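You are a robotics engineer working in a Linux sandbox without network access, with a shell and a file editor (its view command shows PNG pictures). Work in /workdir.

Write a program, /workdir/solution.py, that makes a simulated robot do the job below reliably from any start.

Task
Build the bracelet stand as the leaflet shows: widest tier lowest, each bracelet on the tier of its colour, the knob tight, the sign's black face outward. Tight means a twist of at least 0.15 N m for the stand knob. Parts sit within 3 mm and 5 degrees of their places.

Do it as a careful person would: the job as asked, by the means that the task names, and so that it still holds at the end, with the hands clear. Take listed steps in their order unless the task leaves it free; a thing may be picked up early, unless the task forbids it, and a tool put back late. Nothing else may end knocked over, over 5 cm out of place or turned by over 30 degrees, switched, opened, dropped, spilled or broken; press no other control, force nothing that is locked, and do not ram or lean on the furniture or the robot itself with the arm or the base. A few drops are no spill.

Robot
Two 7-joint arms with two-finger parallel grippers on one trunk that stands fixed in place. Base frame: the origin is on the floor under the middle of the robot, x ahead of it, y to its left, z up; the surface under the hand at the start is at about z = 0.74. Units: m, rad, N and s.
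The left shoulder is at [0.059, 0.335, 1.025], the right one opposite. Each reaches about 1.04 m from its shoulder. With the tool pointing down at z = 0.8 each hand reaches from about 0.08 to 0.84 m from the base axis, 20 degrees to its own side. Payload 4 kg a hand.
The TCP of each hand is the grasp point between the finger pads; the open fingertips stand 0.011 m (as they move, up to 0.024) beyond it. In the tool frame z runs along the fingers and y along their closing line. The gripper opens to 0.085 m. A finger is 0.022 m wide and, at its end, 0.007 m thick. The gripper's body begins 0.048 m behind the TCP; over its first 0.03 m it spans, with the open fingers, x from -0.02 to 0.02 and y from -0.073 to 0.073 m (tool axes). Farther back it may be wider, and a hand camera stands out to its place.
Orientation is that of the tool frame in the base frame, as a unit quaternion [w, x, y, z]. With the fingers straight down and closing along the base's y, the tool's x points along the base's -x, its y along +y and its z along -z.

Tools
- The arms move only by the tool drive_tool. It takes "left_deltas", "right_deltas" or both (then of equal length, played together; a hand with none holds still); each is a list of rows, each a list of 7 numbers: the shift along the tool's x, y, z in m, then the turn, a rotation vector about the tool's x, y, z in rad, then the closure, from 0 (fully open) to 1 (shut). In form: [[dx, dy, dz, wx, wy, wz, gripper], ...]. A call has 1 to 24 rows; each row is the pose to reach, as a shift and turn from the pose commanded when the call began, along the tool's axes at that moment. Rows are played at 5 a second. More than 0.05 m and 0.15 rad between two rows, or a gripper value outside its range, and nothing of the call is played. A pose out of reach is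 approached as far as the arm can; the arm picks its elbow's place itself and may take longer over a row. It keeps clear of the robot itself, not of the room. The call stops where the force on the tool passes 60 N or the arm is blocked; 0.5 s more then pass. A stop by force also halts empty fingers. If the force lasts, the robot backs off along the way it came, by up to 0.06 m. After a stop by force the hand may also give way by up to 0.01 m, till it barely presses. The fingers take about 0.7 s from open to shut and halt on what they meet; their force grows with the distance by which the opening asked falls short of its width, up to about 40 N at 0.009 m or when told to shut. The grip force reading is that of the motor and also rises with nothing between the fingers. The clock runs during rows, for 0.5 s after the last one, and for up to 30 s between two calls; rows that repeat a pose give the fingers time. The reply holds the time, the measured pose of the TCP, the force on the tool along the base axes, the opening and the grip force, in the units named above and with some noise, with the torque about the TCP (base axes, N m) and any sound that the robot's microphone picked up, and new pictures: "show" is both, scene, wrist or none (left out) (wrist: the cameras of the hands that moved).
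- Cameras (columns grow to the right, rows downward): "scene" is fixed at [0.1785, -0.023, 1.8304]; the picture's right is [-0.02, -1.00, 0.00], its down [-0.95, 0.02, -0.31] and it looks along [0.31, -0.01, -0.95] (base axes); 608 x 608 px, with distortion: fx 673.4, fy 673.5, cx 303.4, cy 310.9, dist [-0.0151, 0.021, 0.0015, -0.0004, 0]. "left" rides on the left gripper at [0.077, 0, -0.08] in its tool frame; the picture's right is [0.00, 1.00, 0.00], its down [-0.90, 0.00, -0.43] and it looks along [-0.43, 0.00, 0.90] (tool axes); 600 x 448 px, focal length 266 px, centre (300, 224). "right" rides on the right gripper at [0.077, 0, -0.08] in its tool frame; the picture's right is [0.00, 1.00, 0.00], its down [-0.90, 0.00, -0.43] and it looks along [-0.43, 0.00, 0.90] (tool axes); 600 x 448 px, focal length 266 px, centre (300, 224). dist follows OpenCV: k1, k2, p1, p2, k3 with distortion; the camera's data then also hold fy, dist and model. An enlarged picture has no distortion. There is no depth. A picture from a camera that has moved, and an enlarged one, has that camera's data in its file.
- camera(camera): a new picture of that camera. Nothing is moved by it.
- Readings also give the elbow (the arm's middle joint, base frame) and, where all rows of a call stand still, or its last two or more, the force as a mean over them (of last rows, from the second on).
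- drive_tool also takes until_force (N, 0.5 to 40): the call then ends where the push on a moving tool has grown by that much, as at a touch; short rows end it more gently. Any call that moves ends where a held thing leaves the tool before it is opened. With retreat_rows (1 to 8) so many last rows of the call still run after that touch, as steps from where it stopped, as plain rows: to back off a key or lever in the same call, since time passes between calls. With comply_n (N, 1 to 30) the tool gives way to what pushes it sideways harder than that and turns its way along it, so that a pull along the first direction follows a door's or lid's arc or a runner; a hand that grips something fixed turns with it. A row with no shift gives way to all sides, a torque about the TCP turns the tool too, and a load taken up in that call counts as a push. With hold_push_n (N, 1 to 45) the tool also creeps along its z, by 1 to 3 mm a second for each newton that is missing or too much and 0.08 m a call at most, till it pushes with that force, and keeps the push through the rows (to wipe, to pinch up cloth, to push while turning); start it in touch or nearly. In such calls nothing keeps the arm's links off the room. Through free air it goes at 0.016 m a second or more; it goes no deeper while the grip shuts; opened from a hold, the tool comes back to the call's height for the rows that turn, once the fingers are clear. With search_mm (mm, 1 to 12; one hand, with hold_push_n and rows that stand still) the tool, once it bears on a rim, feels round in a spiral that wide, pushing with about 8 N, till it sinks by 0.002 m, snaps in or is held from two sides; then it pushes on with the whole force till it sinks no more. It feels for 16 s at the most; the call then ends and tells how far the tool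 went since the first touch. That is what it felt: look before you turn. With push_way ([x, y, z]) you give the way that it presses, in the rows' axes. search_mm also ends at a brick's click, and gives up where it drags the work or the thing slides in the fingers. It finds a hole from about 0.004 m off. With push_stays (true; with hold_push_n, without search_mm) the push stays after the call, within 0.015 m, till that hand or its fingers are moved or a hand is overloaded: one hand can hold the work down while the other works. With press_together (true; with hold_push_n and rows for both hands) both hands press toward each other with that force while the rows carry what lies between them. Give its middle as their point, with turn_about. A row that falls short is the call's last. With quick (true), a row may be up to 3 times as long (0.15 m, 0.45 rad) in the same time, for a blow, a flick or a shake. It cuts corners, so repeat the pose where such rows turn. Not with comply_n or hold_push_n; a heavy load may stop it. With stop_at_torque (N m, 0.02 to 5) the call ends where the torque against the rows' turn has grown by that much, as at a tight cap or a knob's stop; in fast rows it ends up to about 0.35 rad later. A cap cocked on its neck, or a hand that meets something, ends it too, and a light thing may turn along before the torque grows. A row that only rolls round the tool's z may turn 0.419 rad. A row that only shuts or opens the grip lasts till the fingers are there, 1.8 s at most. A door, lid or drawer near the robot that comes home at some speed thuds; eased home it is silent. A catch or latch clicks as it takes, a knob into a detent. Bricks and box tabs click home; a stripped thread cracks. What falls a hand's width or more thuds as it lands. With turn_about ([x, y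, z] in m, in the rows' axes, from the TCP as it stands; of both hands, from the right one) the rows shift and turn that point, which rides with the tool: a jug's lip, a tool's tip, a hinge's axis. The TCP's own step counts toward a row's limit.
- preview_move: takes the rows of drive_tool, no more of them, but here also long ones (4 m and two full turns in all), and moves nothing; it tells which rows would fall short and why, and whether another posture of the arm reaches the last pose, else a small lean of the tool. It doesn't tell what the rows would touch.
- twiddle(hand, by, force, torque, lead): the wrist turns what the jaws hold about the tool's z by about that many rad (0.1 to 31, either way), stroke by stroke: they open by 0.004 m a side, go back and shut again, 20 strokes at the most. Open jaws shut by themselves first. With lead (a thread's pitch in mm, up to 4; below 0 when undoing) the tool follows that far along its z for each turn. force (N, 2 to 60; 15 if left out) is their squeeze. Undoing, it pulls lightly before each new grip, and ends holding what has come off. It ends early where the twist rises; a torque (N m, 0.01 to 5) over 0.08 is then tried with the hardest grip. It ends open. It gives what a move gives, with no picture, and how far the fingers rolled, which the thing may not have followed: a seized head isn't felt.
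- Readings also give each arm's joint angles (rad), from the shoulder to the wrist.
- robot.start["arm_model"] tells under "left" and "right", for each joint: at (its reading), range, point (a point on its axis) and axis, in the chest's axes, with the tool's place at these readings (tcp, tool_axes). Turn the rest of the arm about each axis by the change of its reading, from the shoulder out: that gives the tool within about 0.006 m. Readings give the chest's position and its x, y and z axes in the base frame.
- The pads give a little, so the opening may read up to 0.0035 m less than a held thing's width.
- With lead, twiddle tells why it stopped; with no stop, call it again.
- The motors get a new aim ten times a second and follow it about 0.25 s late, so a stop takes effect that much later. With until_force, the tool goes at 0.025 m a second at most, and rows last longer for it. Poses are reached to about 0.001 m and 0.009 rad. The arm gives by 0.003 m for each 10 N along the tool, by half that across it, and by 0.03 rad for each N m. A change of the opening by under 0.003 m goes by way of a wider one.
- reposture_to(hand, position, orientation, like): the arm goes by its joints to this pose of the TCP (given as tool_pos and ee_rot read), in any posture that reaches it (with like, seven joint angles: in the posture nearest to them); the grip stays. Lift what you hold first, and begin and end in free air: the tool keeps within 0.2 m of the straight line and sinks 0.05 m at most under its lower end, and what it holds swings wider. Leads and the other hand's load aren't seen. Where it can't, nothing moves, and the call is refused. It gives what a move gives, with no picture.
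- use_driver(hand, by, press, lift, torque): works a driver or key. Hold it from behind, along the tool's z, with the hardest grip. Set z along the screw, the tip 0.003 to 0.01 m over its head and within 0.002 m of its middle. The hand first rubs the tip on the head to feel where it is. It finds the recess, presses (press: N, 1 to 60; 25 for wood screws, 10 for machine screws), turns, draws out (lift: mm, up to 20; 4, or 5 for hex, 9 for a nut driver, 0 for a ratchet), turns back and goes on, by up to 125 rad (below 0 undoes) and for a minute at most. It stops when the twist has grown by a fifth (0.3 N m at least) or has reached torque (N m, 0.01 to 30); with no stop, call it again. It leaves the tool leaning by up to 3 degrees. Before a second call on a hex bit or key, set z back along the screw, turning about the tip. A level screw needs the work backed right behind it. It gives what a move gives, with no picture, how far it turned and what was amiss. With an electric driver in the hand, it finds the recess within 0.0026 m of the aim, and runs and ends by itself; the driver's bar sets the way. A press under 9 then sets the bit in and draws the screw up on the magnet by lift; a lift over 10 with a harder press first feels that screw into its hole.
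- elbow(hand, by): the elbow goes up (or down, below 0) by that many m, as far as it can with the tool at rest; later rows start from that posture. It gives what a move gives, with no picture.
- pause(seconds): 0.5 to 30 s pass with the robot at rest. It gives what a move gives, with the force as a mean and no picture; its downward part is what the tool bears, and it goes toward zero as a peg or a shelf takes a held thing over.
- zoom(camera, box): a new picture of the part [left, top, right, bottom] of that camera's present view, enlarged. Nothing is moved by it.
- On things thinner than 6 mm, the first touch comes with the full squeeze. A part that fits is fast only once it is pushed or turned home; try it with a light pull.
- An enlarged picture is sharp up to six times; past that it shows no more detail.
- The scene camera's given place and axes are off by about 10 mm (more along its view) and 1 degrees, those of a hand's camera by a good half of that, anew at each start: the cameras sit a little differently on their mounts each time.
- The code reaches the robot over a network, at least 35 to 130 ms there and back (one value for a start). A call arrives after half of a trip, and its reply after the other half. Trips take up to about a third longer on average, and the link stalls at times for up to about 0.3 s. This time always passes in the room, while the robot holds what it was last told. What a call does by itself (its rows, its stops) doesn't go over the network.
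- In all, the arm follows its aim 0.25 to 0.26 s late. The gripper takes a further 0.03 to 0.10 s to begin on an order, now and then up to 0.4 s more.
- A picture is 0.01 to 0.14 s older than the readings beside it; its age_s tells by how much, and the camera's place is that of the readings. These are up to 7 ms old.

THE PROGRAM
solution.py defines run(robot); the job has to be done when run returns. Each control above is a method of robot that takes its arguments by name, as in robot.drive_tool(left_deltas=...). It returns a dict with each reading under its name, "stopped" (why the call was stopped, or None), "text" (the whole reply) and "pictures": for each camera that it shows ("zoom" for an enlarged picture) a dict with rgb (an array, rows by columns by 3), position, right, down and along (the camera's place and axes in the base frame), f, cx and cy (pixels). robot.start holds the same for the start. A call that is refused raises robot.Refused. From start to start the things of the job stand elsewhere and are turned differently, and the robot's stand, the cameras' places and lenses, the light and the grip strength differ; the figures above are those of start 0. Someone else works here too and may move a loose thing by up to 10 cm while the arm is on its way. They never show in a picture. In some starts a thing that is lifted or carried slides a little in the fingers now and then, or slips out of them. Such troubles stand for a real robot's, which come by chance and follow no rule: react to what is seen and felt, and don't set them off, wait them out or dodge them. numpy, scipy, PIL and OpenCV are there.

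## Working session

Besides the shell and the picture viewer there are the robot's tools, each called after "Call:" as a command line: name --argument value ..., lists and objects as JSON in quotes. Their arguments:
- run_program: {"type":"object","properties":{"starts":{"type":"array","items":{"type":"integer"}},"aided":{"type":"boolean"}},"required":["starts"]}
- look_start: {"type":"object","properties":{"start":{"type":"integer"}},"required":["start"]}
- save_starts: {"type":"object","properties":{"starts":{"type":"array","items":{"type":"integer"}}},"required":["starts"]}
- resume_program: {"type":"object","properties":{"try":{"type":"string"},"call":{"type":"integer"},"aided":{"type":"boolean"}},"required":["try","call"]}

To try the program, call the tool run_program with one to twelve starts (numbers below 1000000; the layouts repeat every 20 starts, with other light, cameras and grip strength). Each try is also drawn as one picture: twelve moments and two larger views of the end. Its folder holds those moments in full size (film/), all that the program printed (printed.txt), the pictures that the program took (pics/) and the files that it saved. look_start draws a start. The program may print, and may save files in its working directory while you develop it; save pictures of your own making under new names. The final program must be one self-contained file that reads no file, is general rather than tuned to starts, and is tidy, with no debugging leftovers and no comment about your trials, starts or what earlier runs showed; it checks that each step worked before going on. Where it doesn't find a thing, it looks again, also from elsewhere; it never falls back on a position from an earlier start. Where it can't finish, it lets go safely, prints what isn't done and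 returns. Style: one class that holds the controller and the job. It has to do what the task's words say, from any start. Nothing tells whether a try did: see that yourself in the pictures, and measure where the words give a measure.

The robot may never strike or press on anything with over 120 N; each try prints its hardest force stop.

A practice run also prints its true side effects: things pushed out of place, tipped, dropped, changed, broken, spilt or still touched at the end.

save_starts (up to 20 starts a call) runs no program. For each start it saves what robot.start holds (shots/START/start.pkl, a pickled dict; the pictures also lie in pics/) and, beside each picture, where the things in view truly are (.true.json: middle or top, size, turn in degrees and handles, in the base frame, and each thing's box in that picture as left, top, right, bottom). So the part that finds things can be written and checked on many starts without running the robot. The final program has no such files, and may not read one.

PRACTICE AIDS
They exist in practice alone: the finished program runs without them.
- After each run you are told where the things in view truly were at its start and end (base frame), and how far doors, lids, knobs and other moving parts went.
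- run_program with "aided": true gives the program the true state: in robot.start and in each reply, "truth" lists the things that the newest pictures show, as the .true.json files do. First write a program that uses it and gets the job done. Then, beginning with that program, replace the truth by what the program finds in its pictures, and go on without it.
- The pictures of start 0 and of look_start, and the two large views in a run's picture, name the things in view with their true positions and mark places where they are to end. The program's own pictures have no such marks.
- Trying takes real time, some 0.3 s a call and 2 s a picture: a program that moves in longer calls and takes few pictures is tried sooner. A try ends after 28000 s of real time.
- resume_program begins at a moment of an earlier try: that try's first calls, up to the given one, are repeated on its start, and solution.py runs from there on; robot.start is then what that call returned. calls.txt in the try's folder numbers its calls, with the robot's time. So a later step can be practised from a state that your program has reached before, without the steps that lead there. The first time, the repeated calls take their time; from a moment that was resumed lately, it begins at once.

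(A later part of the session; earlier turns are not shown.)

```bash
cd /workdir && cat src/50_plan.py src/45_fallen.py
```

```text
# ---------------------------------------------------------------- reach and clearance

SIDE = {"left": 1, "right": -1}
UPPER_ARM, FOREARM, WRIST_TO_TCP = 0.4208, 0.3144, 0.3095
ELBOW_SWIVEL = 20 * DEG
REST_JOINTS = [-1.4, 0.3, -1.1, 1.6, 0.3, 1.4, 1.9]
TRUNK_CLOUD = np.mgrid[-0.1:0.15:0.003, -0.45:0.45:0.003, 0.9:1].reshape(3, -1).T
MAP_CELL, MAP_CORNER, MAP_SHAPE = 3 * MM, np.array([-0.2, -1.0]), (480, 660)
ROW_SHIFT, ROW_TURN, ROWS_A_CALL = 0.044, 0.12, 18
TIPPED = 8 * DEG                          # the lean from which a part no longer counts as upright
HOPELESS = 70                             # the cost from which a pose isn't tried


def shoulder_of(hand):
    return np.array([0.06, 0.335 * SIDE[hand], 1.025])


def rest_pose(hand):
    return pose((0.33, 0.55 * SIDE[hand], 1.1), attitude(SIDE[hand] * np.pi / 2))


def posture(hand, tools):
    """The elbow-up postures for these tool poses; strain is 0 at ease and 1 at a joint's limit."""
    shoulder, along = shoulder_of(hand), tools[..., :3, 2]
    wrist = tools[..., :3, 3] - WRIST_TO_TCP * along
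    stretch = np.linalg.norm(wrist - shoulder, axis=-1)
    ray = unit(wrist - shoulder)
    leftward = unit(np.cross(UP, ray))
    swivel = (ELBOW_SWIVEL * SIDE[hand] - 0.9 * dot(along, leftward))[..., None]
    out = np.cos(swivel) * np.cross(ray, leftward) + np.sin(swivel) * leftward
    foot = (UPPER_ARM ** 2 - FOREARM ** 2 + stretch ** 2) / (2 * stretch)
    elbow = shoulder + ray * foot[..., None] + out * np.sqrt(np.maximum(UPPER_ARM ** 2 - foot ** 2, 0))[..., None]
    forearm = unit(wrist - elbow)
    elbow_axis, bent = np.cross(out, ray), np.cross(forearm, along)
    hinge = unit(bent * np.sign(dot(bent, elbow_axis))[..., None] + 0.3 * elbow_axis)
    twist = np.arccos(np.clip(dot(hinge, elbow_axis), -1, 1))
    bend = np.arccos(np.clip(dot(forearm, along), -1, 1))
    roll = np.arctan2(dot(hinge, tools[..., :3, 0]), -dot(hinge, tools[..., :3, 1]))
    limits = ((stretch, 0.66, 0.722), (stretch, 0.36, 0.27), (twist, 0.8, 1.2), (bend, 1.7, 1.98),
              (np.abs(roll), 2.2, 2.9))
    strain = np.max([(value - easy) / (limit - easy) for value, easy, limit in limits], 0).clip(0)
    return Record(effort=2 * strain ** 2 + 20 * (strain > 1), roll=roll, elbow=elbow, wrist=wrist)


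def map_cells(points):
    cells = np.clip(((points[..., :2] - MAP_CORNER) / MAP_CELL).astype(int), 0, np.array(MAP_SHAPE) - 1)
    return cells[..., 0], cells[..., 1]


def height_map(points):
    heights = np.zeros(MAP_SHAPE, np.float32)
    points = points[np.argsort(points[:, 2])]
    heights[map_cells(points)] = points[:, 2]
    return heights


def widened(heights, margin):
    size = 2 * round(margin / MAP_CELL) + 1
    return cv2.dilate(heights, cv2.getStructuringElement(cv2.MORPH_ELLIPSE, (size, size))) + min(margin, 0.02)


def rise_needed(heights, hand, body, tool):
    """How far the tool has to rise for the hand's body and the forearm to be over the heights."""
    arm = posture(hand, tool)
    points = np.vstack([place(tool, body), np.linspace(arm.wrist, arm.elbow, 30) - 0.07 * UP])
    return (heights[map_cells(points)] - points[:, 2]).max()


def crowding(heights, level=0.0):
    """A function that gives the cost of a tool pose: the nearer to things that rise over this level, the more."""
    maps = [(widened(heights * (heights > level), margin * MM), cost)
            for margin, cost in ((21, 0), (12, 0.5), (6, 2), (3, 5), (0, 10))]

    def cost_of(hand, body, tool):
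        for wide, cost in maps:
            rise = rise_needed(wide, hand, body, tool)
            if rise <= 0:
                return cost
        return 25 + rise / MM

    return cost_of


def cheapest(costs, more_cost):
    """The index with the least cost, where the slow more_cost(*index) is added only as far as needed."""
    least, best = HOPELESS, None
    for flat in np.argsort(costs, axis=None):
        index = np.unravel_index(flat, costs.shape)
        if costs[index] >= least:
            break
        cost = costs[index] + more_cost(*index)
        if cost < least:
            least, best = cost, index
    if best is None:
        raise RuntimeError("no hand can get at it")
    return best


def swing(hand, start, goal, angle, ease, leaning):
    """Poses from start to goal round the shoulder, yawing by angle.

    An ease under 1 changes the reach early. leaning is the share of the way in which the tool
    gives up its first tilt, and that in which it takes on its last.
    """
    centre = shoulder_of(hand) * [1, 1, 0]
    (x0, y0, z0), (x1, y1, z1) = start[:3, 3] - centre, goal[:3, 3] - centre
    first, last = (turn_vector(attitude(tool_yaw(tool)).T @ tool[:3, :3]) for tool in (start, goal))
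    count = int(max(apart(start, goal) / 0.035, np.hypot(angle, np.linalg.norm(last - first)) / 0.11)) + 2
    path = []
    for share in np.linspace(0, 1, count):
        eased = share ** ease if ease >= 1 else 1 - (1 - share) ** (1 / ease)
        radius = np.interp(eased, (0, 1), (np.hypot(x0, y0), np.hypot(x1, y1)))
        bearing = np.interp(share, (0, 1), (np.arctan2(y0, x0), np.arctan2(y1, x1)))
        position = centre + [radius * np.cos(bearing), radius * np.sin(bearing), z0 + (z1 - z0) * share]
        tilt = first * ramp(share, leaning, 0) + last * ramp(share, 1 - leaning, 1)
        path.append(pose(position, attitude(tool_yaw(start) + angle * share) @ turn(tilt)))
    path = np.array(path)
    arm = posture(hand, path[1:-1]).wrist - shoulder_of(hand)
    stretch = np.linalg.norm(arm, axis=1, keepdims=True)
    path[1:-1, :2, 3] += unit(arm[:, :2]) * (np.clip(stretch, 0.31, 0.7) - stretch)
    return path


def route(hand, start, goal, body, heights):
    """The easiest way from start to goal that keeps the body over the heights."""
    short = wrapped(tool_yaw(goal) - tool_yaw(start))
    options = []
    for angle in (short, short - np.copysign(2 * np.pi, short)):
        for ease, leaning in ((1, 1), (0.4, 1), (2.5, 1), (1, 0.3), (0.4, 0.3), (2.5, 0.3)):
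            path = swing(hand, start, goal, angle, ease, leaning)
            needed = path[:, 2, 3] + [max(rise_needed(heights, hand, body, tool), 0) for tool in path]
            rows = np.arange(len(path))
            path[:, 2, 3] = (needed - 0.035 * np.maximum(np.abs(rows - rows[:, None]) - 1, 0)).max(1)
            cost = posture(hand, path).effort.max() + 0.02 * len(path) + 3 * (path[:, 2, 3].max() - 1) + 0.1 * (ease != 1)
            options.append((cost, list(path)))
            if posture(hand, path).effort.max() < 1:
                break
    path = min(options, key=lambda option: option[0])[1]
    # A pose is repeated where the way bends, since the arm follows late and would cut the corner.
    if apart(start, path[0]) > 0.005:
        path.insert(0, path[0])
    return path + [path[-1]] * int(apart(goal, path[-1]) > 0.005) + [goal]


def in_rows(poses):
    """The poses after the first, with as many between them as the limits of a row ask for."""
    rows = []
    for first, second in zip(poses, poses[1:]):
        step = difference(first, second)
        count = int(max(np.linalg.norm(step[:3]) / ROW_SHIFT, np.linalg.norm(step[3:]) / ROW_TURN)) + 1
        rows += [nudged(first, step * (i + 1) / count) for i in range(count)]
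    return rows


def grasp_at(point, rotation, width):
    """The tool pose whose pads hold this point near their tips."""
    return pose(point - rotation[:, 2] * (fingertip(width) - 7 * MM), rotation)


def width_of(part, grasp):
    """How wide a part is between the fingers; the sign may be held along any of its axes."""
    return SIGN_SIZE[np.argmax(np.abs(grasp[:3, 1]))] * MM if part.kind == "sign" else part.width


def room_for(width):
    return min(width + (10 if width < 12 * MM else 20) * MM, FULL_OPENING)


def lowest(points, frames):
    """The height of the lowest of these points, in each of these frames."""
    return (frames[..., 2, :3] @ points.T).min(-1) + frames[..., 2, 3]


def grasps_of(part):
    """The tool poses that hold a part, in its own frame, and what each costs."""
    options = []
    if part.kind == "sign":
        for side in (-1, 1):
            for lean in (45, 50, 55, 60, 65):
                grasp = grasp_at(np.array([0, 20 * side, 36]) * MM, attitude(side * np.pi / 2, -lean * DEG), part.width)
                options.append((grasp, 0.01 * lean))
    else:
        for yaw in np.arange(0, 360, 10) * DEG:
            off_knot = abs(np.sin(yaw)) if part.kind == "bracelet" else 0
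            for tilt in np.array((0, -12, 12, -24, 24)) * DEG:
                height = part.floor + 7 * MM * np.cos(tilt) + 9 * MM * abs(np.sin(tilt))
                if off_knot < 0.8:
                    options.append((grasp_at(UP * height, attitude(yaw, tilt), part.width),
                                    (20 if part.kind == "knob" else 6) * tilt ** 2 + 0.5 * off_knot))
    return tuple(np.array(column) for column in zip(*options))


def ground_of(part, frame):
    """How low the fingertips may go on a part in this pose."""
    return frame[2, 3] + part.floor if lean_of(frame) < TIPPED else lowest(part.cloud, frame) + MM


def turning_grasps(part):
    """The tool poses, in a part's frame, that close about level on it as it lies."""
    grasps = [] if part.kind in SMALL_PARTS else list(grasps_of(part)[0])
    closings = {"sign": [*np.eye(3), *-np.eye(3)], "knob": [turn(UP * yaw * DEG)[0] for yaw in range(0, 360, 15)]}
    for closing in closings.get(part.kind, []):
        across = part.pose[:3, :3] @ closing
        down = unit(across * across[2] - UP + 1e-6)
        for tilt in np.arange(-60, 61, 5 if part.kind == "sign" else 10) * DEG:
            rotation = turn(across * tilt) @ np.c_[np.cross(across, down), across, down]
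            width = width_of(part, inverse(part.pose) @ pose(rotation=rotation))
            tool = grasp_at(place(part.pose, UP * part.waist), rotation, width)
            lift = max(ground_of(part, part.pose) - lowest(finger_cloud(width), tool), 0)
            grasps.append(inverse(part.pose) @ shifted(tool, UP * lift))
    slopes = np.abs((part.pose @ grasps)[:, 2, 1])
    return np.array(grasps)[slopes < slopes.min() + 0.15]


def resting_poses(part, spot, yaws):
    """The poses at a spot in which a part can be left: upright or, if it is small, also on its sides or its top."""
    ways = ((0, 0), (90, 0), (90, 90), (90, 180), (90, 270), (180, 0)) if part.kind in SMALL_PARTS else ((0, 0),)
    rests = [pose(spot, turn(UP * yaw) @ turn((0, lean * DEG, 0)) @ turn(UP * spin * DEG)) for lean, spin in ways for yaw in yaws]
    return np.array([shifted(rest, UP * max(spot[2] - lowest(part.cloud, rest), 0)) for rest in rests])


def righting_cost(rest, crowd):
    """What it will cost to set a part upright that is left in this pose."""
    top = rest[:3, 2]
    if abs(top[2]) > 0.5:
        return 0 if top[2] > 0 else 16
    bearing, body = np.arctan2(top[1], top[0]), hand_cloud(FULL_OPENING)
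    tools = [pose(rest[:3, 3] + UP * 0.02, attitude(bearing + yaw * DEG, tilt * DEG)) for yaw, tilt in ((0, -50), (180, 40))]
    return 8 + min(posture(hand, tool).effort + crowd(hand, body, tool) for hand in HANDS for tool in tools)


def awkwardness(tools, table_z):
    """What it costs that the tool leans in these poses, and that the palm comes near the table."""
    return 3 * (1 + tools[..., 2, 2]) + 2 * np.maximum(table_z + 0.02 - lowest(PALM_CLOUD, tools), 0) / MM


def aimed(spot, yaw, tilt, distance, right=0.0, down=0.0):
    """The tool pose whose camera sees a spot from this distance, off its axis by these slopes."""
    rotation = attitude(yaw, tilt)
    ray = unit(CAMERA_AXIS + [0, right, 0] + down * np.cross(CAMERA_AXIS, [0, 1, 0]))
    return pose(spot - rotation @ (CAMERA_PLACE + distance * ray), rotation)


def viewpoints(part):
    """Tool poses from which a part can be measured, and what each costs."""
    tilts = (15, 3, -10) if part.lost else {"tier": (17, 5), "sign": (20, 0, -20, -40)}.get(part.kind, (-17, -5))
    spot, near = place(part.pose, part.cloud.mean(0)), 0.23 if part.lost else 0.21 if part.kind == "tier" else 0.19
    options = []
    for yaw in np.arange(0, 360, 15) * DEG:
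        for rank, tilt in enumerate(tilts):
            for distance, cost in ((near, 0), (0.3, 1.5)):
                tool = aimed(spot, yaw, tilt * DEG, distance)
                facing = unit(place(inverse(part.pose) @ tool, CAMERA_PLACE))[0]
                options.append((tool, cost + (2 * ramp(facing, -0.3, 0.1) if part.kind == "sign" else rank)))
    return tuple(np.array(column) for column in zip(*options))


def vantage(part, tools, rise=0.07):
    """From where a hand that holds a part for these placing poses sees the stand past it."""
    result = np.array(tools)
    across, along = result[..., :3, 0], result[..., :3, 2]
    if part.kind == "sign":
        result[..., :3, 3] += UP * (part.entry + 0.04) - rise * unit(along * (1, 1, 0))
    else:
        back = (part.entry + rise + CAMERA_PLACE[0] * across[..., 2:]) / along[..., 2:]
        result[..., :3, 3] += back * along - CAMERA_PLACE[0] * across
    return result


# ---------------------------------------------------------------- a lost part, which may lie anyhow

def weigh(top, part, things):
    """Notes how much better each material of a part explains each cell than the table and the known things do."""
    def region(points):
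        image = np.zeros_like(top.seen)
        image[tuple(np.round(cells_of(top, points)).astype(int).clip(0, len(image) - 1).T)] = 1
        return cv2.dilate(image, np.ones((int(2 * MM / top.cell) * 2 + 1,) * 2))

    usual, in_front = np.zeros((2, *top.seen.shape))
    for thing in things:
        for solid in thing.solids:
            points = place(thing.pose, skin(solid, 2 * MM))
            usual = np.maximum(usual, region(points) * top.maps.get(solid.material, 0))
            in_front = np.maximum(in_front, region(points[points[:, 2] > top.points[0, 0, 2]]))
    top.gains = {}
    for name in filter(None, part.dots.materials):
        look, table = top.maps[name], top.maps["table"] * {"white": 0, "black": 0.4}.get(name, 1)
        gain = look - np.maximum(usual, table * (1 - look))
        top.gains[name] = np.float32(np.maximum(gain, 0.8 * in_front - 1) * top.seen)
    return top


def whereabouts(top, part, heights, earlier=None):
    """Where on these heights most of a part's colours show, rather near its last place: (score, spot).

    What looks as it did in an earlier view of the same camera counts less, as do spots that were examined in vain.
    """
    evidence = np.max(list(top.gains.values()), 0).clip(0, 1)
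    if earlier:
        now, before = (sample(cv2.GaussianBlur(np.log(view.rgb + 12), (0, 0), 1), project(view, top.points))
                       for view in (top.view, earlier))
        evidence *= 0.15 + 0.85 * ramp(np.abs(now - before).max(-1), 0.04, 0.12)
    spots = np.dstack([top.points[..., :2], heights[map_cells(top.points)]])
    evidence = cv2.GaussianBlur(evidence, (0, 0), 0.6 * part.radius / top.cell)
    scores = sample(evidence, cells_of(top, spots + UP * 0.012)[..., ::-1])
    for miss in part.misses:
        scores *= 1 - 0.65 * ramp(np.linalg.norm(spots[..., :2] - miss[:2], axis=-1), 0.08, 0.05)
    distance = np.linalg.norm(spots[..., :2] - part.pose[:2, 3], axis=-1)
    best = np.unravel_index(np.argmax((scores + 0.05) / (1 + (distance / 0.35) ** 2)), scores.shape)
    return scores[best], spots[best]


def centred(part, spot):
    """A part's pose, moved so that its middle is as high over a spot as when it stands on it."""
    return shifted(part.pose, spot + part.middle - place(part.pose, part.middle))


def orientations(part, step):
    """Rotations about this step apart for the looks that a part can have; only the small parts tumble right over."""
    spins = np.arange(0, np.pi, step) if part.kind == "sign" else (0,)
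    return [turn(UP * bearing) @ turn((0, lean, 0)) @ turn(UP * spin) for spin in spins
            for lean in np.linspace(0, np.pi if part.kind in SMALL_PARTS else np.pi / 2, int(np.pi / step) + 1)
            for bearing in np.linspace(0, 2 * np.pi, int(2 * np.pi * np.sin(lean) / step) + 1, endpoint=False)]


def match_in_space(tops, part, rotations, centre, reach, table_z):
    """For each rotation, where within reach of centre a part best explains these top views: (score, pose), best first."""
    steps = np.linspace(-reach, reach, 21)
    spots = centre + np.stack(np.meshgrid(steps, steps, steps), -1).reshape(21, -1, 3)
    results = []
    for rotation in rotations:
        frame, score = pose(centre - rotation @ part.middle, rotation), 0
        for top in tops:
            total = sum(cv2.filter2D(top.gains[name], -1, np.float32(region), borderType=cv2.BORDER_CONSTANT)
                        for name, region in stencil(top, part.dots, frame)[0].items())
            origin = (frame[:2, 3] - top.points[0, 0, :2]) / top.cell
            score += sample(total, (origin + cells_of(top, spots) - cells_of(top, centre))[..., ::-1])
        over = lowest(part.cloud, frame) + spots[..., 2] - centre[2] - table_z
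        score *= ramp(over, -6 * MM, -MM) / (1 + np.abs(over))
        best = np.unravel_index(np.argmax(score), score.shape)
        results.append((score[best], shifted(frame, spots[best] - centre)))
    return sorted(results, key=lambda result: -result[0])


def likely_poses(tops, part, table_z):
    """The best upright pose of a part near its supposed place, and the best four that differ clearly: (score, pose)."""
    axes, kept = np.s_[:3, :3] if part.kind == "sign" else np.s_[:3, 2], []
    rough = match_in_space(tops, part, orientations(part, 22 * DEG), place(part.pose, part.middle), 0.04, table_z)
    frame = next(frame for _, frame in rough if lean_of(frame) < DEG)
    yield match_in_space(tops, part, [frame[:3, :3]], place(frame, part.middle), 5 * MM, table_z)[0]
    for _, frame in rough:
        if len(kept) < 4 and all(np.abs(frame[axes] - other[axes]).max() > 0.6 for other in kept):
            kept.append(frame)
    turns = [vector for vector in np.mgrid[-1:2, -1:2, -1:2].reshape(3, -1).T if part.kind == "sign" or not vector[2]]
    for frame in kept:
        for step, reach in ((12, 12), (8, 8), (4, 5), (2, 5)):
            rotations = [frame[:3, :3] @ turn(vector * step * DEG) for vector in turns]
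            score, frame = match_in_space(tops, part, rotations, place(frame, part.middle), reach * MM, table_z)[0]
        yield score, frame


def lettering(view, sign, frame):
    """How strongly the heading shows under the sign's top edge."""
    y, z = np.mgrid[-25:25:0.4, 38:47:0.4]
    points = np.dstack([np.full_like(y, -2.6), y, z]) * MM
    strip = sample(np.log(view.rgb.mean(-1) + 12), project(view, place(frame, points)))
    shown = visible(view, sign.solids, points.reshape(-1, 3), frame)
    return (cv2.morphologyEx(strip, cv2.MORPH_TOPHAT, np.ones((9, 9))).ravel() * shown).mean()


def pose_of_lost(tops, zooms, part, table_z):
    """The pose that best explains these top views and enlarged views of a part."""
    free, results = freedom(6, 6, 6, 10, 10 * (part.kind == "sign")), []
    for score, frame in likely_poses(tops, part, table_z):
        found, share = fit(zooms, part, frame, free, 0.2 * part.radius, frame @ pose(part.middle))
        results.append((score * (0.5 + share) * (share > part.least_share), found))
    score, found = highest(results)
    if score <= 0:
        raise RuntimeError("it can't be made out")
    if part.kind == "bracelet":
        return found @ upright((0, 0, 0), next(filter(None, (knot_turn(view, part, found) for view in zooms)), 0))
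    if part.kind == "sign":
        # If the lettering doesn't show, the sign is taken to have turned as little as it can.
        return max(found, found @ pose(2 * part.middle, turn((np.pi, 0, 0))), key=lambda frame: (
            max(lettering(view, part, frame) for view in zooms) + 0.01 * frame[:3, 2] @ part.pose[:3, 2]))
    return found
```

```bash
cd /workdir && cat src/10_geometry.py src/20_shapes.py src/30_parts.py
```

```text
"""Builds the bracelet stand: five tiers with their bracelets, top disc, knob and sign.

Parts are found in the scene camera's picture, measured with the hand cameras by fitting
their edges, and moved along paths planned on a height map of the table. Lengths are in
metres and poses are 4 x 4 matrices in the base frame, unless a name or comment says mm.
"""
from contextlib import suppress
from functools import lru_cache
from itertools import zip_longest
from types import SimpleNamespace as Record

import cv2
import numpy as np
from scipy.ndimage import gaussian_filter1d, grey_closing, uniform_filter1d
from scipy.optimize import least_squares
from scipy.spatial.transform import Rotation

MM = 0.001
DEG = np.pi / 180
UP = np.array([0.0, 0.0, 1.0])
HANDS = ("left", "right")


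# ---------------------------------------------------------------- poses

def unit(vectors):
    return vectors / np.maximum(np.linalg.norm(vectors, axis=-1, keepdims=True), 1e-9)


def dot(first, second):
    return (first * second).sum(-1)


def turn(vector):
    return Rotation.from_rotvec(vector).as_matrix()


def turn_vector(rotation):
    return Rotation.from_matrix(rotation).as_rotvec()


def pose(position=(0, 0, 0), rotation=np.eye(3)):
    matrix = np.eye(4)
    matrix[:3, :3], matrix[:3, 3] = rotation, position
    return matrix


def upright(position, yaw):
    return pose(position, turn(UP * yaw))


def inverse(frame):
    return np.linalg.inv(frame)


def place(frame, points):
    return np.asarray(points) @ frame[:3, :3].T + frame[:3, 3]


def shifted(frames, shift):
    result = np.array(frames)
    result[..., :3, 3] += shift
    return result


def nudged(frame, step):
    """The frame after a shift and a turn along its own axes."""
    return frame @ pose(step[:3], turn(step[3:]))


def difference(first, second):
    """The shift and turn from the first frame to the second, along the first's axes."""
    between = inverse(first) @ second
    return np.r_[between[:3, 3], turn_vector(between[:3, :3])]


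def apart(first, second):
    return np.linalg.norm(first[:3, 3] - second[:3, 3])


def displacement(points, first, second):
    """The farthest that any of these points moves between two frames."""
    return np.linalg.norm(place(first - second, points), axis=1).max()


def yaw_of(frame):
    return np.arctan2(frame[1, 0] - frame[0, 1], frame[0, 0] + frame[1, 1])


def lean_of(frame):
    return np.arccos(np.clip(frame[2, 2], -1, 1))


def wrapped(angle, period=2 * np.pi):
    return (angle + period / 2) % period - period / 2


def highest(finds):
    """Of pairs that begin with a score, the one with the highest."""
    return max(finds, key=lambda find: find[0])


def ramp(value, low, high):
    """Rises from 0 at low to 1 at high."""
    return np.clip((value - low) / (high - low), 0, 1)


POINTING_DOWN = np.diag([-1.0, 1.0, -1.0])


def attitude(yaw, tilt=0.0):
    """A tool pointing down, tilted about its closing line away from its camera, then yawed."""
    return turn(UP * yaw) @ turn([0, -tilt, 0]) @ POINTING_DOWN


def tool_yaw(tool):
    return yaw_of(tool[:3, :3] @ POINTING_DOWN)


# ---------------------------------------------------------------- shapes (given in mm)

def ring(inner, outer, bottom, top, material=None):
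    return Record(low=np.array([-outer, -outer, bottom]) * MM, high=np.array([outer, outer, top]) * MM,
                  radii=(inner * MM if inner else -1.0, outer * MM), material=material)


def box(xs, ys, zs, material=None):
    low, high = np.sort(np.array([xs, ys, zs], float) * MM).T
    return Record(low=low, high=high, radii=None, material=material)


def inside(solids, points, grown=0.0):
    result = np.zeros(points.shape[:-1], bool)
    radius = np.hypot(points[..., 0], points[..., 1])
    for solid in solids:
        within = ((points > solid.low - grown) & (points < solid.high + grown)).all(-1)
        if solid.radii:
            within &= (radius > solid.radii[0] - grown) & (radius < solid.radii[1] + grown)
        result |= within
    return result


def skin(solid, spacing):
    """Points that cover a solid's surface."""
    axes = [np.linspace(a, b, int(np.ceil((b - a) / spacing)) + 1) for a, b in zip(solid.low, solid.high)]
    points = np.stack(np.meshgrid(*axes), -1).reshape(-1, 3)
    return points[inside([solid], points, 0.2 * MM) & ~inside([solid], points, -spacing)]


def cloud(solids, spacing):
    return np.vstack([skin(solid, spacing) for solid in solids])


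def coloured_dots(solids, spacing=1.4 * MM):
    """Surface points, each with the index of its material."""
    materials = list(dict.fromkeys(solid.material for solid in solids))
    skins = [skin(solid, spacing) for solid in solids]
    labels = [np.full(len(points), materials.index(solid.material)) for solid, points in zip(solids, skins)]
    return Record(points=np.vstack(skins), labels=np.concatenate(labels), materials=materials)


def masked(dots, points):
    """The dots, with points of no particular look that may cover them."""
    return Record(points=np.vstack([dots.points, points]), materials=dots.materials,
                  labels=np.r_[dots.labels, np.full(len(points), len(dots.materials))])


# Channels: logarithms of red, green and blue, and the texture that marks braided cord.
ANY = np.zeros(4)
BRIGHTER = np.array([0.4, 0.4, 0.4, 0.0])
SMOOTHER = np.array([0.0, 0.0, 0.0, -1.0])


def edge(points, tangents, face, contrast=ANY, outline=False, weight=1):
    """Points along an edge, running anticlockwise round the face (given by its normal) whose rim it is.

    contrast is the way the picture's channels change outward across it (none: any way).
    An outline edge counts only where it is part of the silhouette.
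    """
    count = len(points)
    return Record(points=points * MM, tangents=tangents, face=np.tile(face, (count, 1)),
                  contrast=np.tile(contrast, (count, 1)), outline=np.full(count, outline),
                  weight=np.full(count, float(weight)))


def colour_step(inner, outer):
    step = np.log(outer) - np.log(inner)
    step -= step.mean()
    return np.r_[step / np.linalg.norm(step), 0] / min(np.linalg.norm(step) * 1.5, 1)


def circle(radius, height, *kind, **named):
    angle = np.linspace(0, 2 * np.pi, int(np.clip(radius * 4, 32, 140)), endpoint=False)
    cos, sin = np.cos(angle), np.sin(angle)
    return edge(np.c_[radius * cos, radius * sin, height + 0 * cos], np.c_[-sin, cos, 0 * cos], UP, *kind, **named)


def polygon(corners, *kind, **named):
    corners = np.array(corners, float)
    sides = np.roll(corners, -1, 0) - corners
    edges = []
    for corner, side in zip(corners, sides):
        along = np.linspace(0.12, 0.88, int(np.clip(np.linalg.norm(side) / 1.5, 10, 40)))
        tangents = np.tile(unit(side), (len(along), 1))
        edges.append(edge(corner + np.outer(along, side), tangents, unit(np.cross(*sides[:2])), *kind, **named))
    return edges


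def rectangle(xs, ys, z, *kind, **named):
    corners = [(xs[0], ys[0], z), (xs[1], ys[0], z), (xs[1], ys[1], z), (xs[0], ys[1], z)]
    return polygon(corners, *kind, **named)


def joined(edges):
    return Record(**{key: np.concatenate([getattr(e, key) for e in edges]) for key in vars(edges[0])})


# ---------------------------------------------------------------- the parts
# A part's frame has its origin under its axis, z up and x toward the back of the stand.

TIER_COLOURS = ("purple", "teal", "yellow", "pink", "white")      # widest first
BASE_TOP, TIER_PITCH, FELT, DISC_HEIGHT = 24.0, 33.0, 9.2, 18.0   # mm
STUD_TOP, SLOT_X, SLOT_DEPTH, PEG = 62.0, -83.0, 12.0, (-8, 8)    # mm
SIGN_SIZE = (5.0, 70.0, 52.0)                                     # mm
LABEL_WIDTH = 22 * MM
SMALL_PARTS = ("knob", "sign")
# Colours as multiples of the table's.
SHADES = {"purple": (0.56, 0.42, 0.9), "teal": (0.3, 0.74, 0.82), "yellow": (1.2, 1.08, 0.4),
          "pink": (1.25, 0.68, 1.0), "white": (1.2, 1.24, 1.3), "wood": (1.2, 1.08, 0.84),
          "brass": (0.95, 0.76, 0.28), "table": (1.0, 1.0, 1.0)}


def make_part(name, kind, solids, edges, seat=(0, 0, 0), repeats=1, dots=None, least_share=0.4, **sizes):
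    """seat: its place on the base. repeats: how many turns about its axis fit that place. dots: what it looks like,
    if not like its solids. least_share: of its edges, that a picture must show. sizes: its width between the fingers, the lowest
    height of their tips (floor), and how far over its seat it first meets the stand (entry).
    """
    points = cloud(solids, 3 * MM)
    return Record(name=name, kind=kind, solids=solids, edges=joined(edges), seat=pose(np.array(seat) * MM),
                  repeats=repeats, least_share=least_share, dots=dots or coloured_dots(solids), cloud=points,
                  radius=np.abs(points[:, :2]).max(), middle=UP * (points[:, 2].min() + points[:, 2].max()) / 2,
                  pose=None, mounted=False, lost=False, setbacks=0, misses=[], **{key: value * MM for key, value in sizes.items()})


def make_base():
    xs, ys, slot = (-100, 62), (-62, 62), ((SLOT_X - 3, SLOT_X + 3), (-35.6, 35.6))
    solids = [box(xs, ys, (0, BASE_TOP), "walnut"), box(PEG, PEG, (BASE_TOP, 33.5), "walnut"),
              box(*slot, (BASE_TOP - 1, BASE_TOP + 0.1), "slot")]
    edges = (rectangle(xs, ys, BASE_TOP - 0.2, BRIGHTER, outline=True) + rectangle(xs, ys, BASE_TOP - 0.2, weight=0.3)
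             + rectangle(*slot, BASE_TOP, BRIGHTER) + rectangle(PEG, PEG, 33.4, weight=1.5))
    return make_part("base", "base", solids, edges)


def make_tier(level):
    colour, felt, hub = TIER_COLOURS[level], 51.8 - 2.95 * level, 24.3 - 1.6 * level
    to_wood = colour_step(SHADES[colour], SHADES["wood"])
    solids = [ring(0, felt + 1.5, 0, FELT - 0.2, "wood"), ring(0, felt, 4, FELT, colour),
              ring(0, hub, 4, TIER_PITCH, "wood")]
    edges = [circle(felt, FELT, to_wood), circle(hub, FELT, -to_wood), circle(hub - 0.5, 32.6, weight=0.5)]
    if colour == TIER_COLOURS[-1]:
        solids.append(ring(0, 4, 30, STUD_TOP))
        edges.append(circle(3, STUD_TOP, weight=0.5))
    else:
        solids.append(ring(0, 10, 30, 42.4, "wood"))
    return make_part(f"{colour} tier", "tier", solids, edges, (0, 0, BASE_TOP + level * TIER_PITCH), 4,
                     width=2 * hub, floor=FELT + 3, entry=9.5)


def make_bracelet(level):
    colour, middle = TIER_COLOURS[level], 36.2 - 1.6 * level
    inner, outer, cord = middle - 4.6, middle + 4.5, f"{colour} cord"
    solids = [ring(inner, outer, 3, 16.5, cord), box((middle, outer + 8), (-6, 6), (4, 15), cord)]
    edges = [circle(radius, height, contrast, outline=True) for height in (4, 15.5)
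             for radius, contrast in ((outer, SMOOTHER), (inner, -SMOOTHER))]
    over_hub = (STUD_TOP if colour == TIER_COLOURS[-1] else 42.4) - FELT
    return make_part(f"{colour} bracelet", "bracelet", solids, edges, (0, 0, BASE_TOP + level * TIER_PITCH + FELT),
                     dots=coloured_dots(solids[:1]), width=2 * outer, floor=3, entry=over_hub)


def make_disc():
    solids = [ring(0, 40, 0, 6, "walnut"), ring(0, 17, 0, DISC_HEIGHT, "walnut")]
    edges = [circle(40, 6, BRIGHTER, outline=True), circle(40, 0, BRIGHTER, outline=True, weight=0.5),
             circle(17, DISC_HEIGHT, weight=0.5), circle(4.5, DISC_HEIGHT, BRIGHTER, weight=2)]
    return make_part("top disc", "disc", solids, edges, (0, 0, BASE_TOP + 5 * TIER_PITCH), 24,
                     least_share=0.3, width=34, floor=8, entry=STUD_TOP - TIER_PITCH)


def make_knob():
    to_table = colour_step(SHADES["brass"], SHADES["table"])
    solids = [ring(0, 9, 0, 7, "brass"), ring(0, 13.75, 6, 17.8, "brass"), ring(0, 9, 17, 21, "brass")]
    edges = [circle(radius, height, to_table, outline=True) for radius, height in ((9, 0), (13.75, 6), (13.75, 17.8), (9, 21))]
    edges.append(circle(4.4, 0, BRIGHTER, weight=2))
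    dots = coloured_dots([ring(4.4, 9, 0, 7, "brass"), ring(0, 4.4, 0, 1, "hole"), *solids[1:]], 0.5 * MM)
    return make_part("knob", "knob", solids, edges, (0, 0, BASE_TOP + 5 * TIER_PITCH + DISC_HEIGHT), 24, dots,
                     width=27.5, floor=5, waist=14, entry=STUD_TOP - TIER_PITCH - DISC_HEIGHT)


def sign_solids(foot):
    return [box((-2.3, 2.5), (-35, 35), (foot, foot + 52), "wood"),
            box((-2.6, -2.0), (-34.5, 34.5), (foot, foot + 51.5), "black")]


def make_sign():
    face = np.array([(-2.5, 34.6, 0), (-2.5, -34.6, 0), (-2.5, -34.6, 51.6), (-2.5, 34.6, 51.6)])
    edges = (polygon(face, BRIGHTER) + rectangle((-2.3, 2.3), (-34.8, 34.8), 51.7)
             + polygon(face * (-1, -1, 1), colour_step(SHADES["wood"], SHADES["table"]), outline=True))
    dots = coloured_dots([box((-2.5, 0), (-35, 35), (0, 52), "black"), box((0, 2.5), (-35, 35), (0, 52), "wood")])
    return make_part("sign", "sign", sign_solids(0), edges, (SLOT_X, 0, BASE_TOP - SLOT_DEPTH), 1, dots,
                     least_share=0.3, width=5, floor=22, waist=26, entry=SLOT_DEPTH)


SIGN_IN_HOLDER = pose((0, 0, 4 * MM))


def make_holder():
    solids = [box((-16, 16), (-48, 48), (0, 14), "wood")]
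    return make_part("sign holder", "holder", solids, rectangle((-15.8, 15.8), (-47.8, 47.8), 13.7),
                     dots=coloured_dots(solids + sign_solids(4)))


def make_leaflet():
    """The sheet leans back from the middle of its lower edge."""
    solids = [box((z / 2 - 4, z / 2 + 8), (-218, 218), (z, z + 12)) for z in range(0, 275, 12)]
    y, z = np.mgrid[-217:217:1.2, 0:278:0.9].reshape(2, -1)
    dots = Record(points=np.c_[z / 2, y, z] * MM, labels=np.zeros(len(y), int), materials=["paper"])
    return make_part("leaflet", "leaflet", solids, rectangle((0, 1), (-210, 210), 0), dots=dots)


# ---------------------------------------------------------------- the hand (tool frame)

FULL_OPENING = 0.0855
CAMERA_PLACE, CAMERA_AXIS = np.array([0.077, 0, -0.08]), np.array([-0.431, 0, 0.902])


def fingertip(opening):
    """How far the fingertips stand beyond the TCP; their links swing forward as they shut."""
    return np.sqrt(0.0572 ** 2 - (opening / 2 - 0.005) ** 2) - 0.0322


def finger_solids(opening):
    half, tip = opening / 2 / MM, fingertip(opening) / MM
    solids = [box((-20, 20), (-63 - 0.3 * half, 63 + 0.3 * half), (-98, -47))]
    for side in (-1, 1):
        solids += [box((-11, 11), (side * half, side * (half + 7.5)), (tip - 38, tip)),
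                   box((-11, 11), (side * half, side * (half + 13)), (tip - 38, tip - 7)),
                   box((-18, 18), (side * (half - 8), side * (half + 33)), (tip - 60, tip - 36)),
                   box((-14, 14), (side * half, side * min(half + 50, 76)), (tip - 72, tip - 52))]
    return solids


# The palm, wrist, camera with its stalk, vision module and connector.
PALM_CLOUD = cloud([ring(0, 38, -260, -97), ring(0, 60, -360, -260), box((64, 99), (-14, 14), (-111, -78)),
                    box((35, 70), (-6, 6), (-122, -98)), box((0, 79), (-46, 46), (-166, -134)),
                    box((-56, -30), (-18, 18), (-118, -79))], 9 * MM)


@lru_cache
def finger_cloud(opening):
    return cloud(finger_solids(opening), 8 * MM)


def hand_cloud(opening):
    return np.vstack([PALM_CLOUD, finger_cloud(opening)])
```

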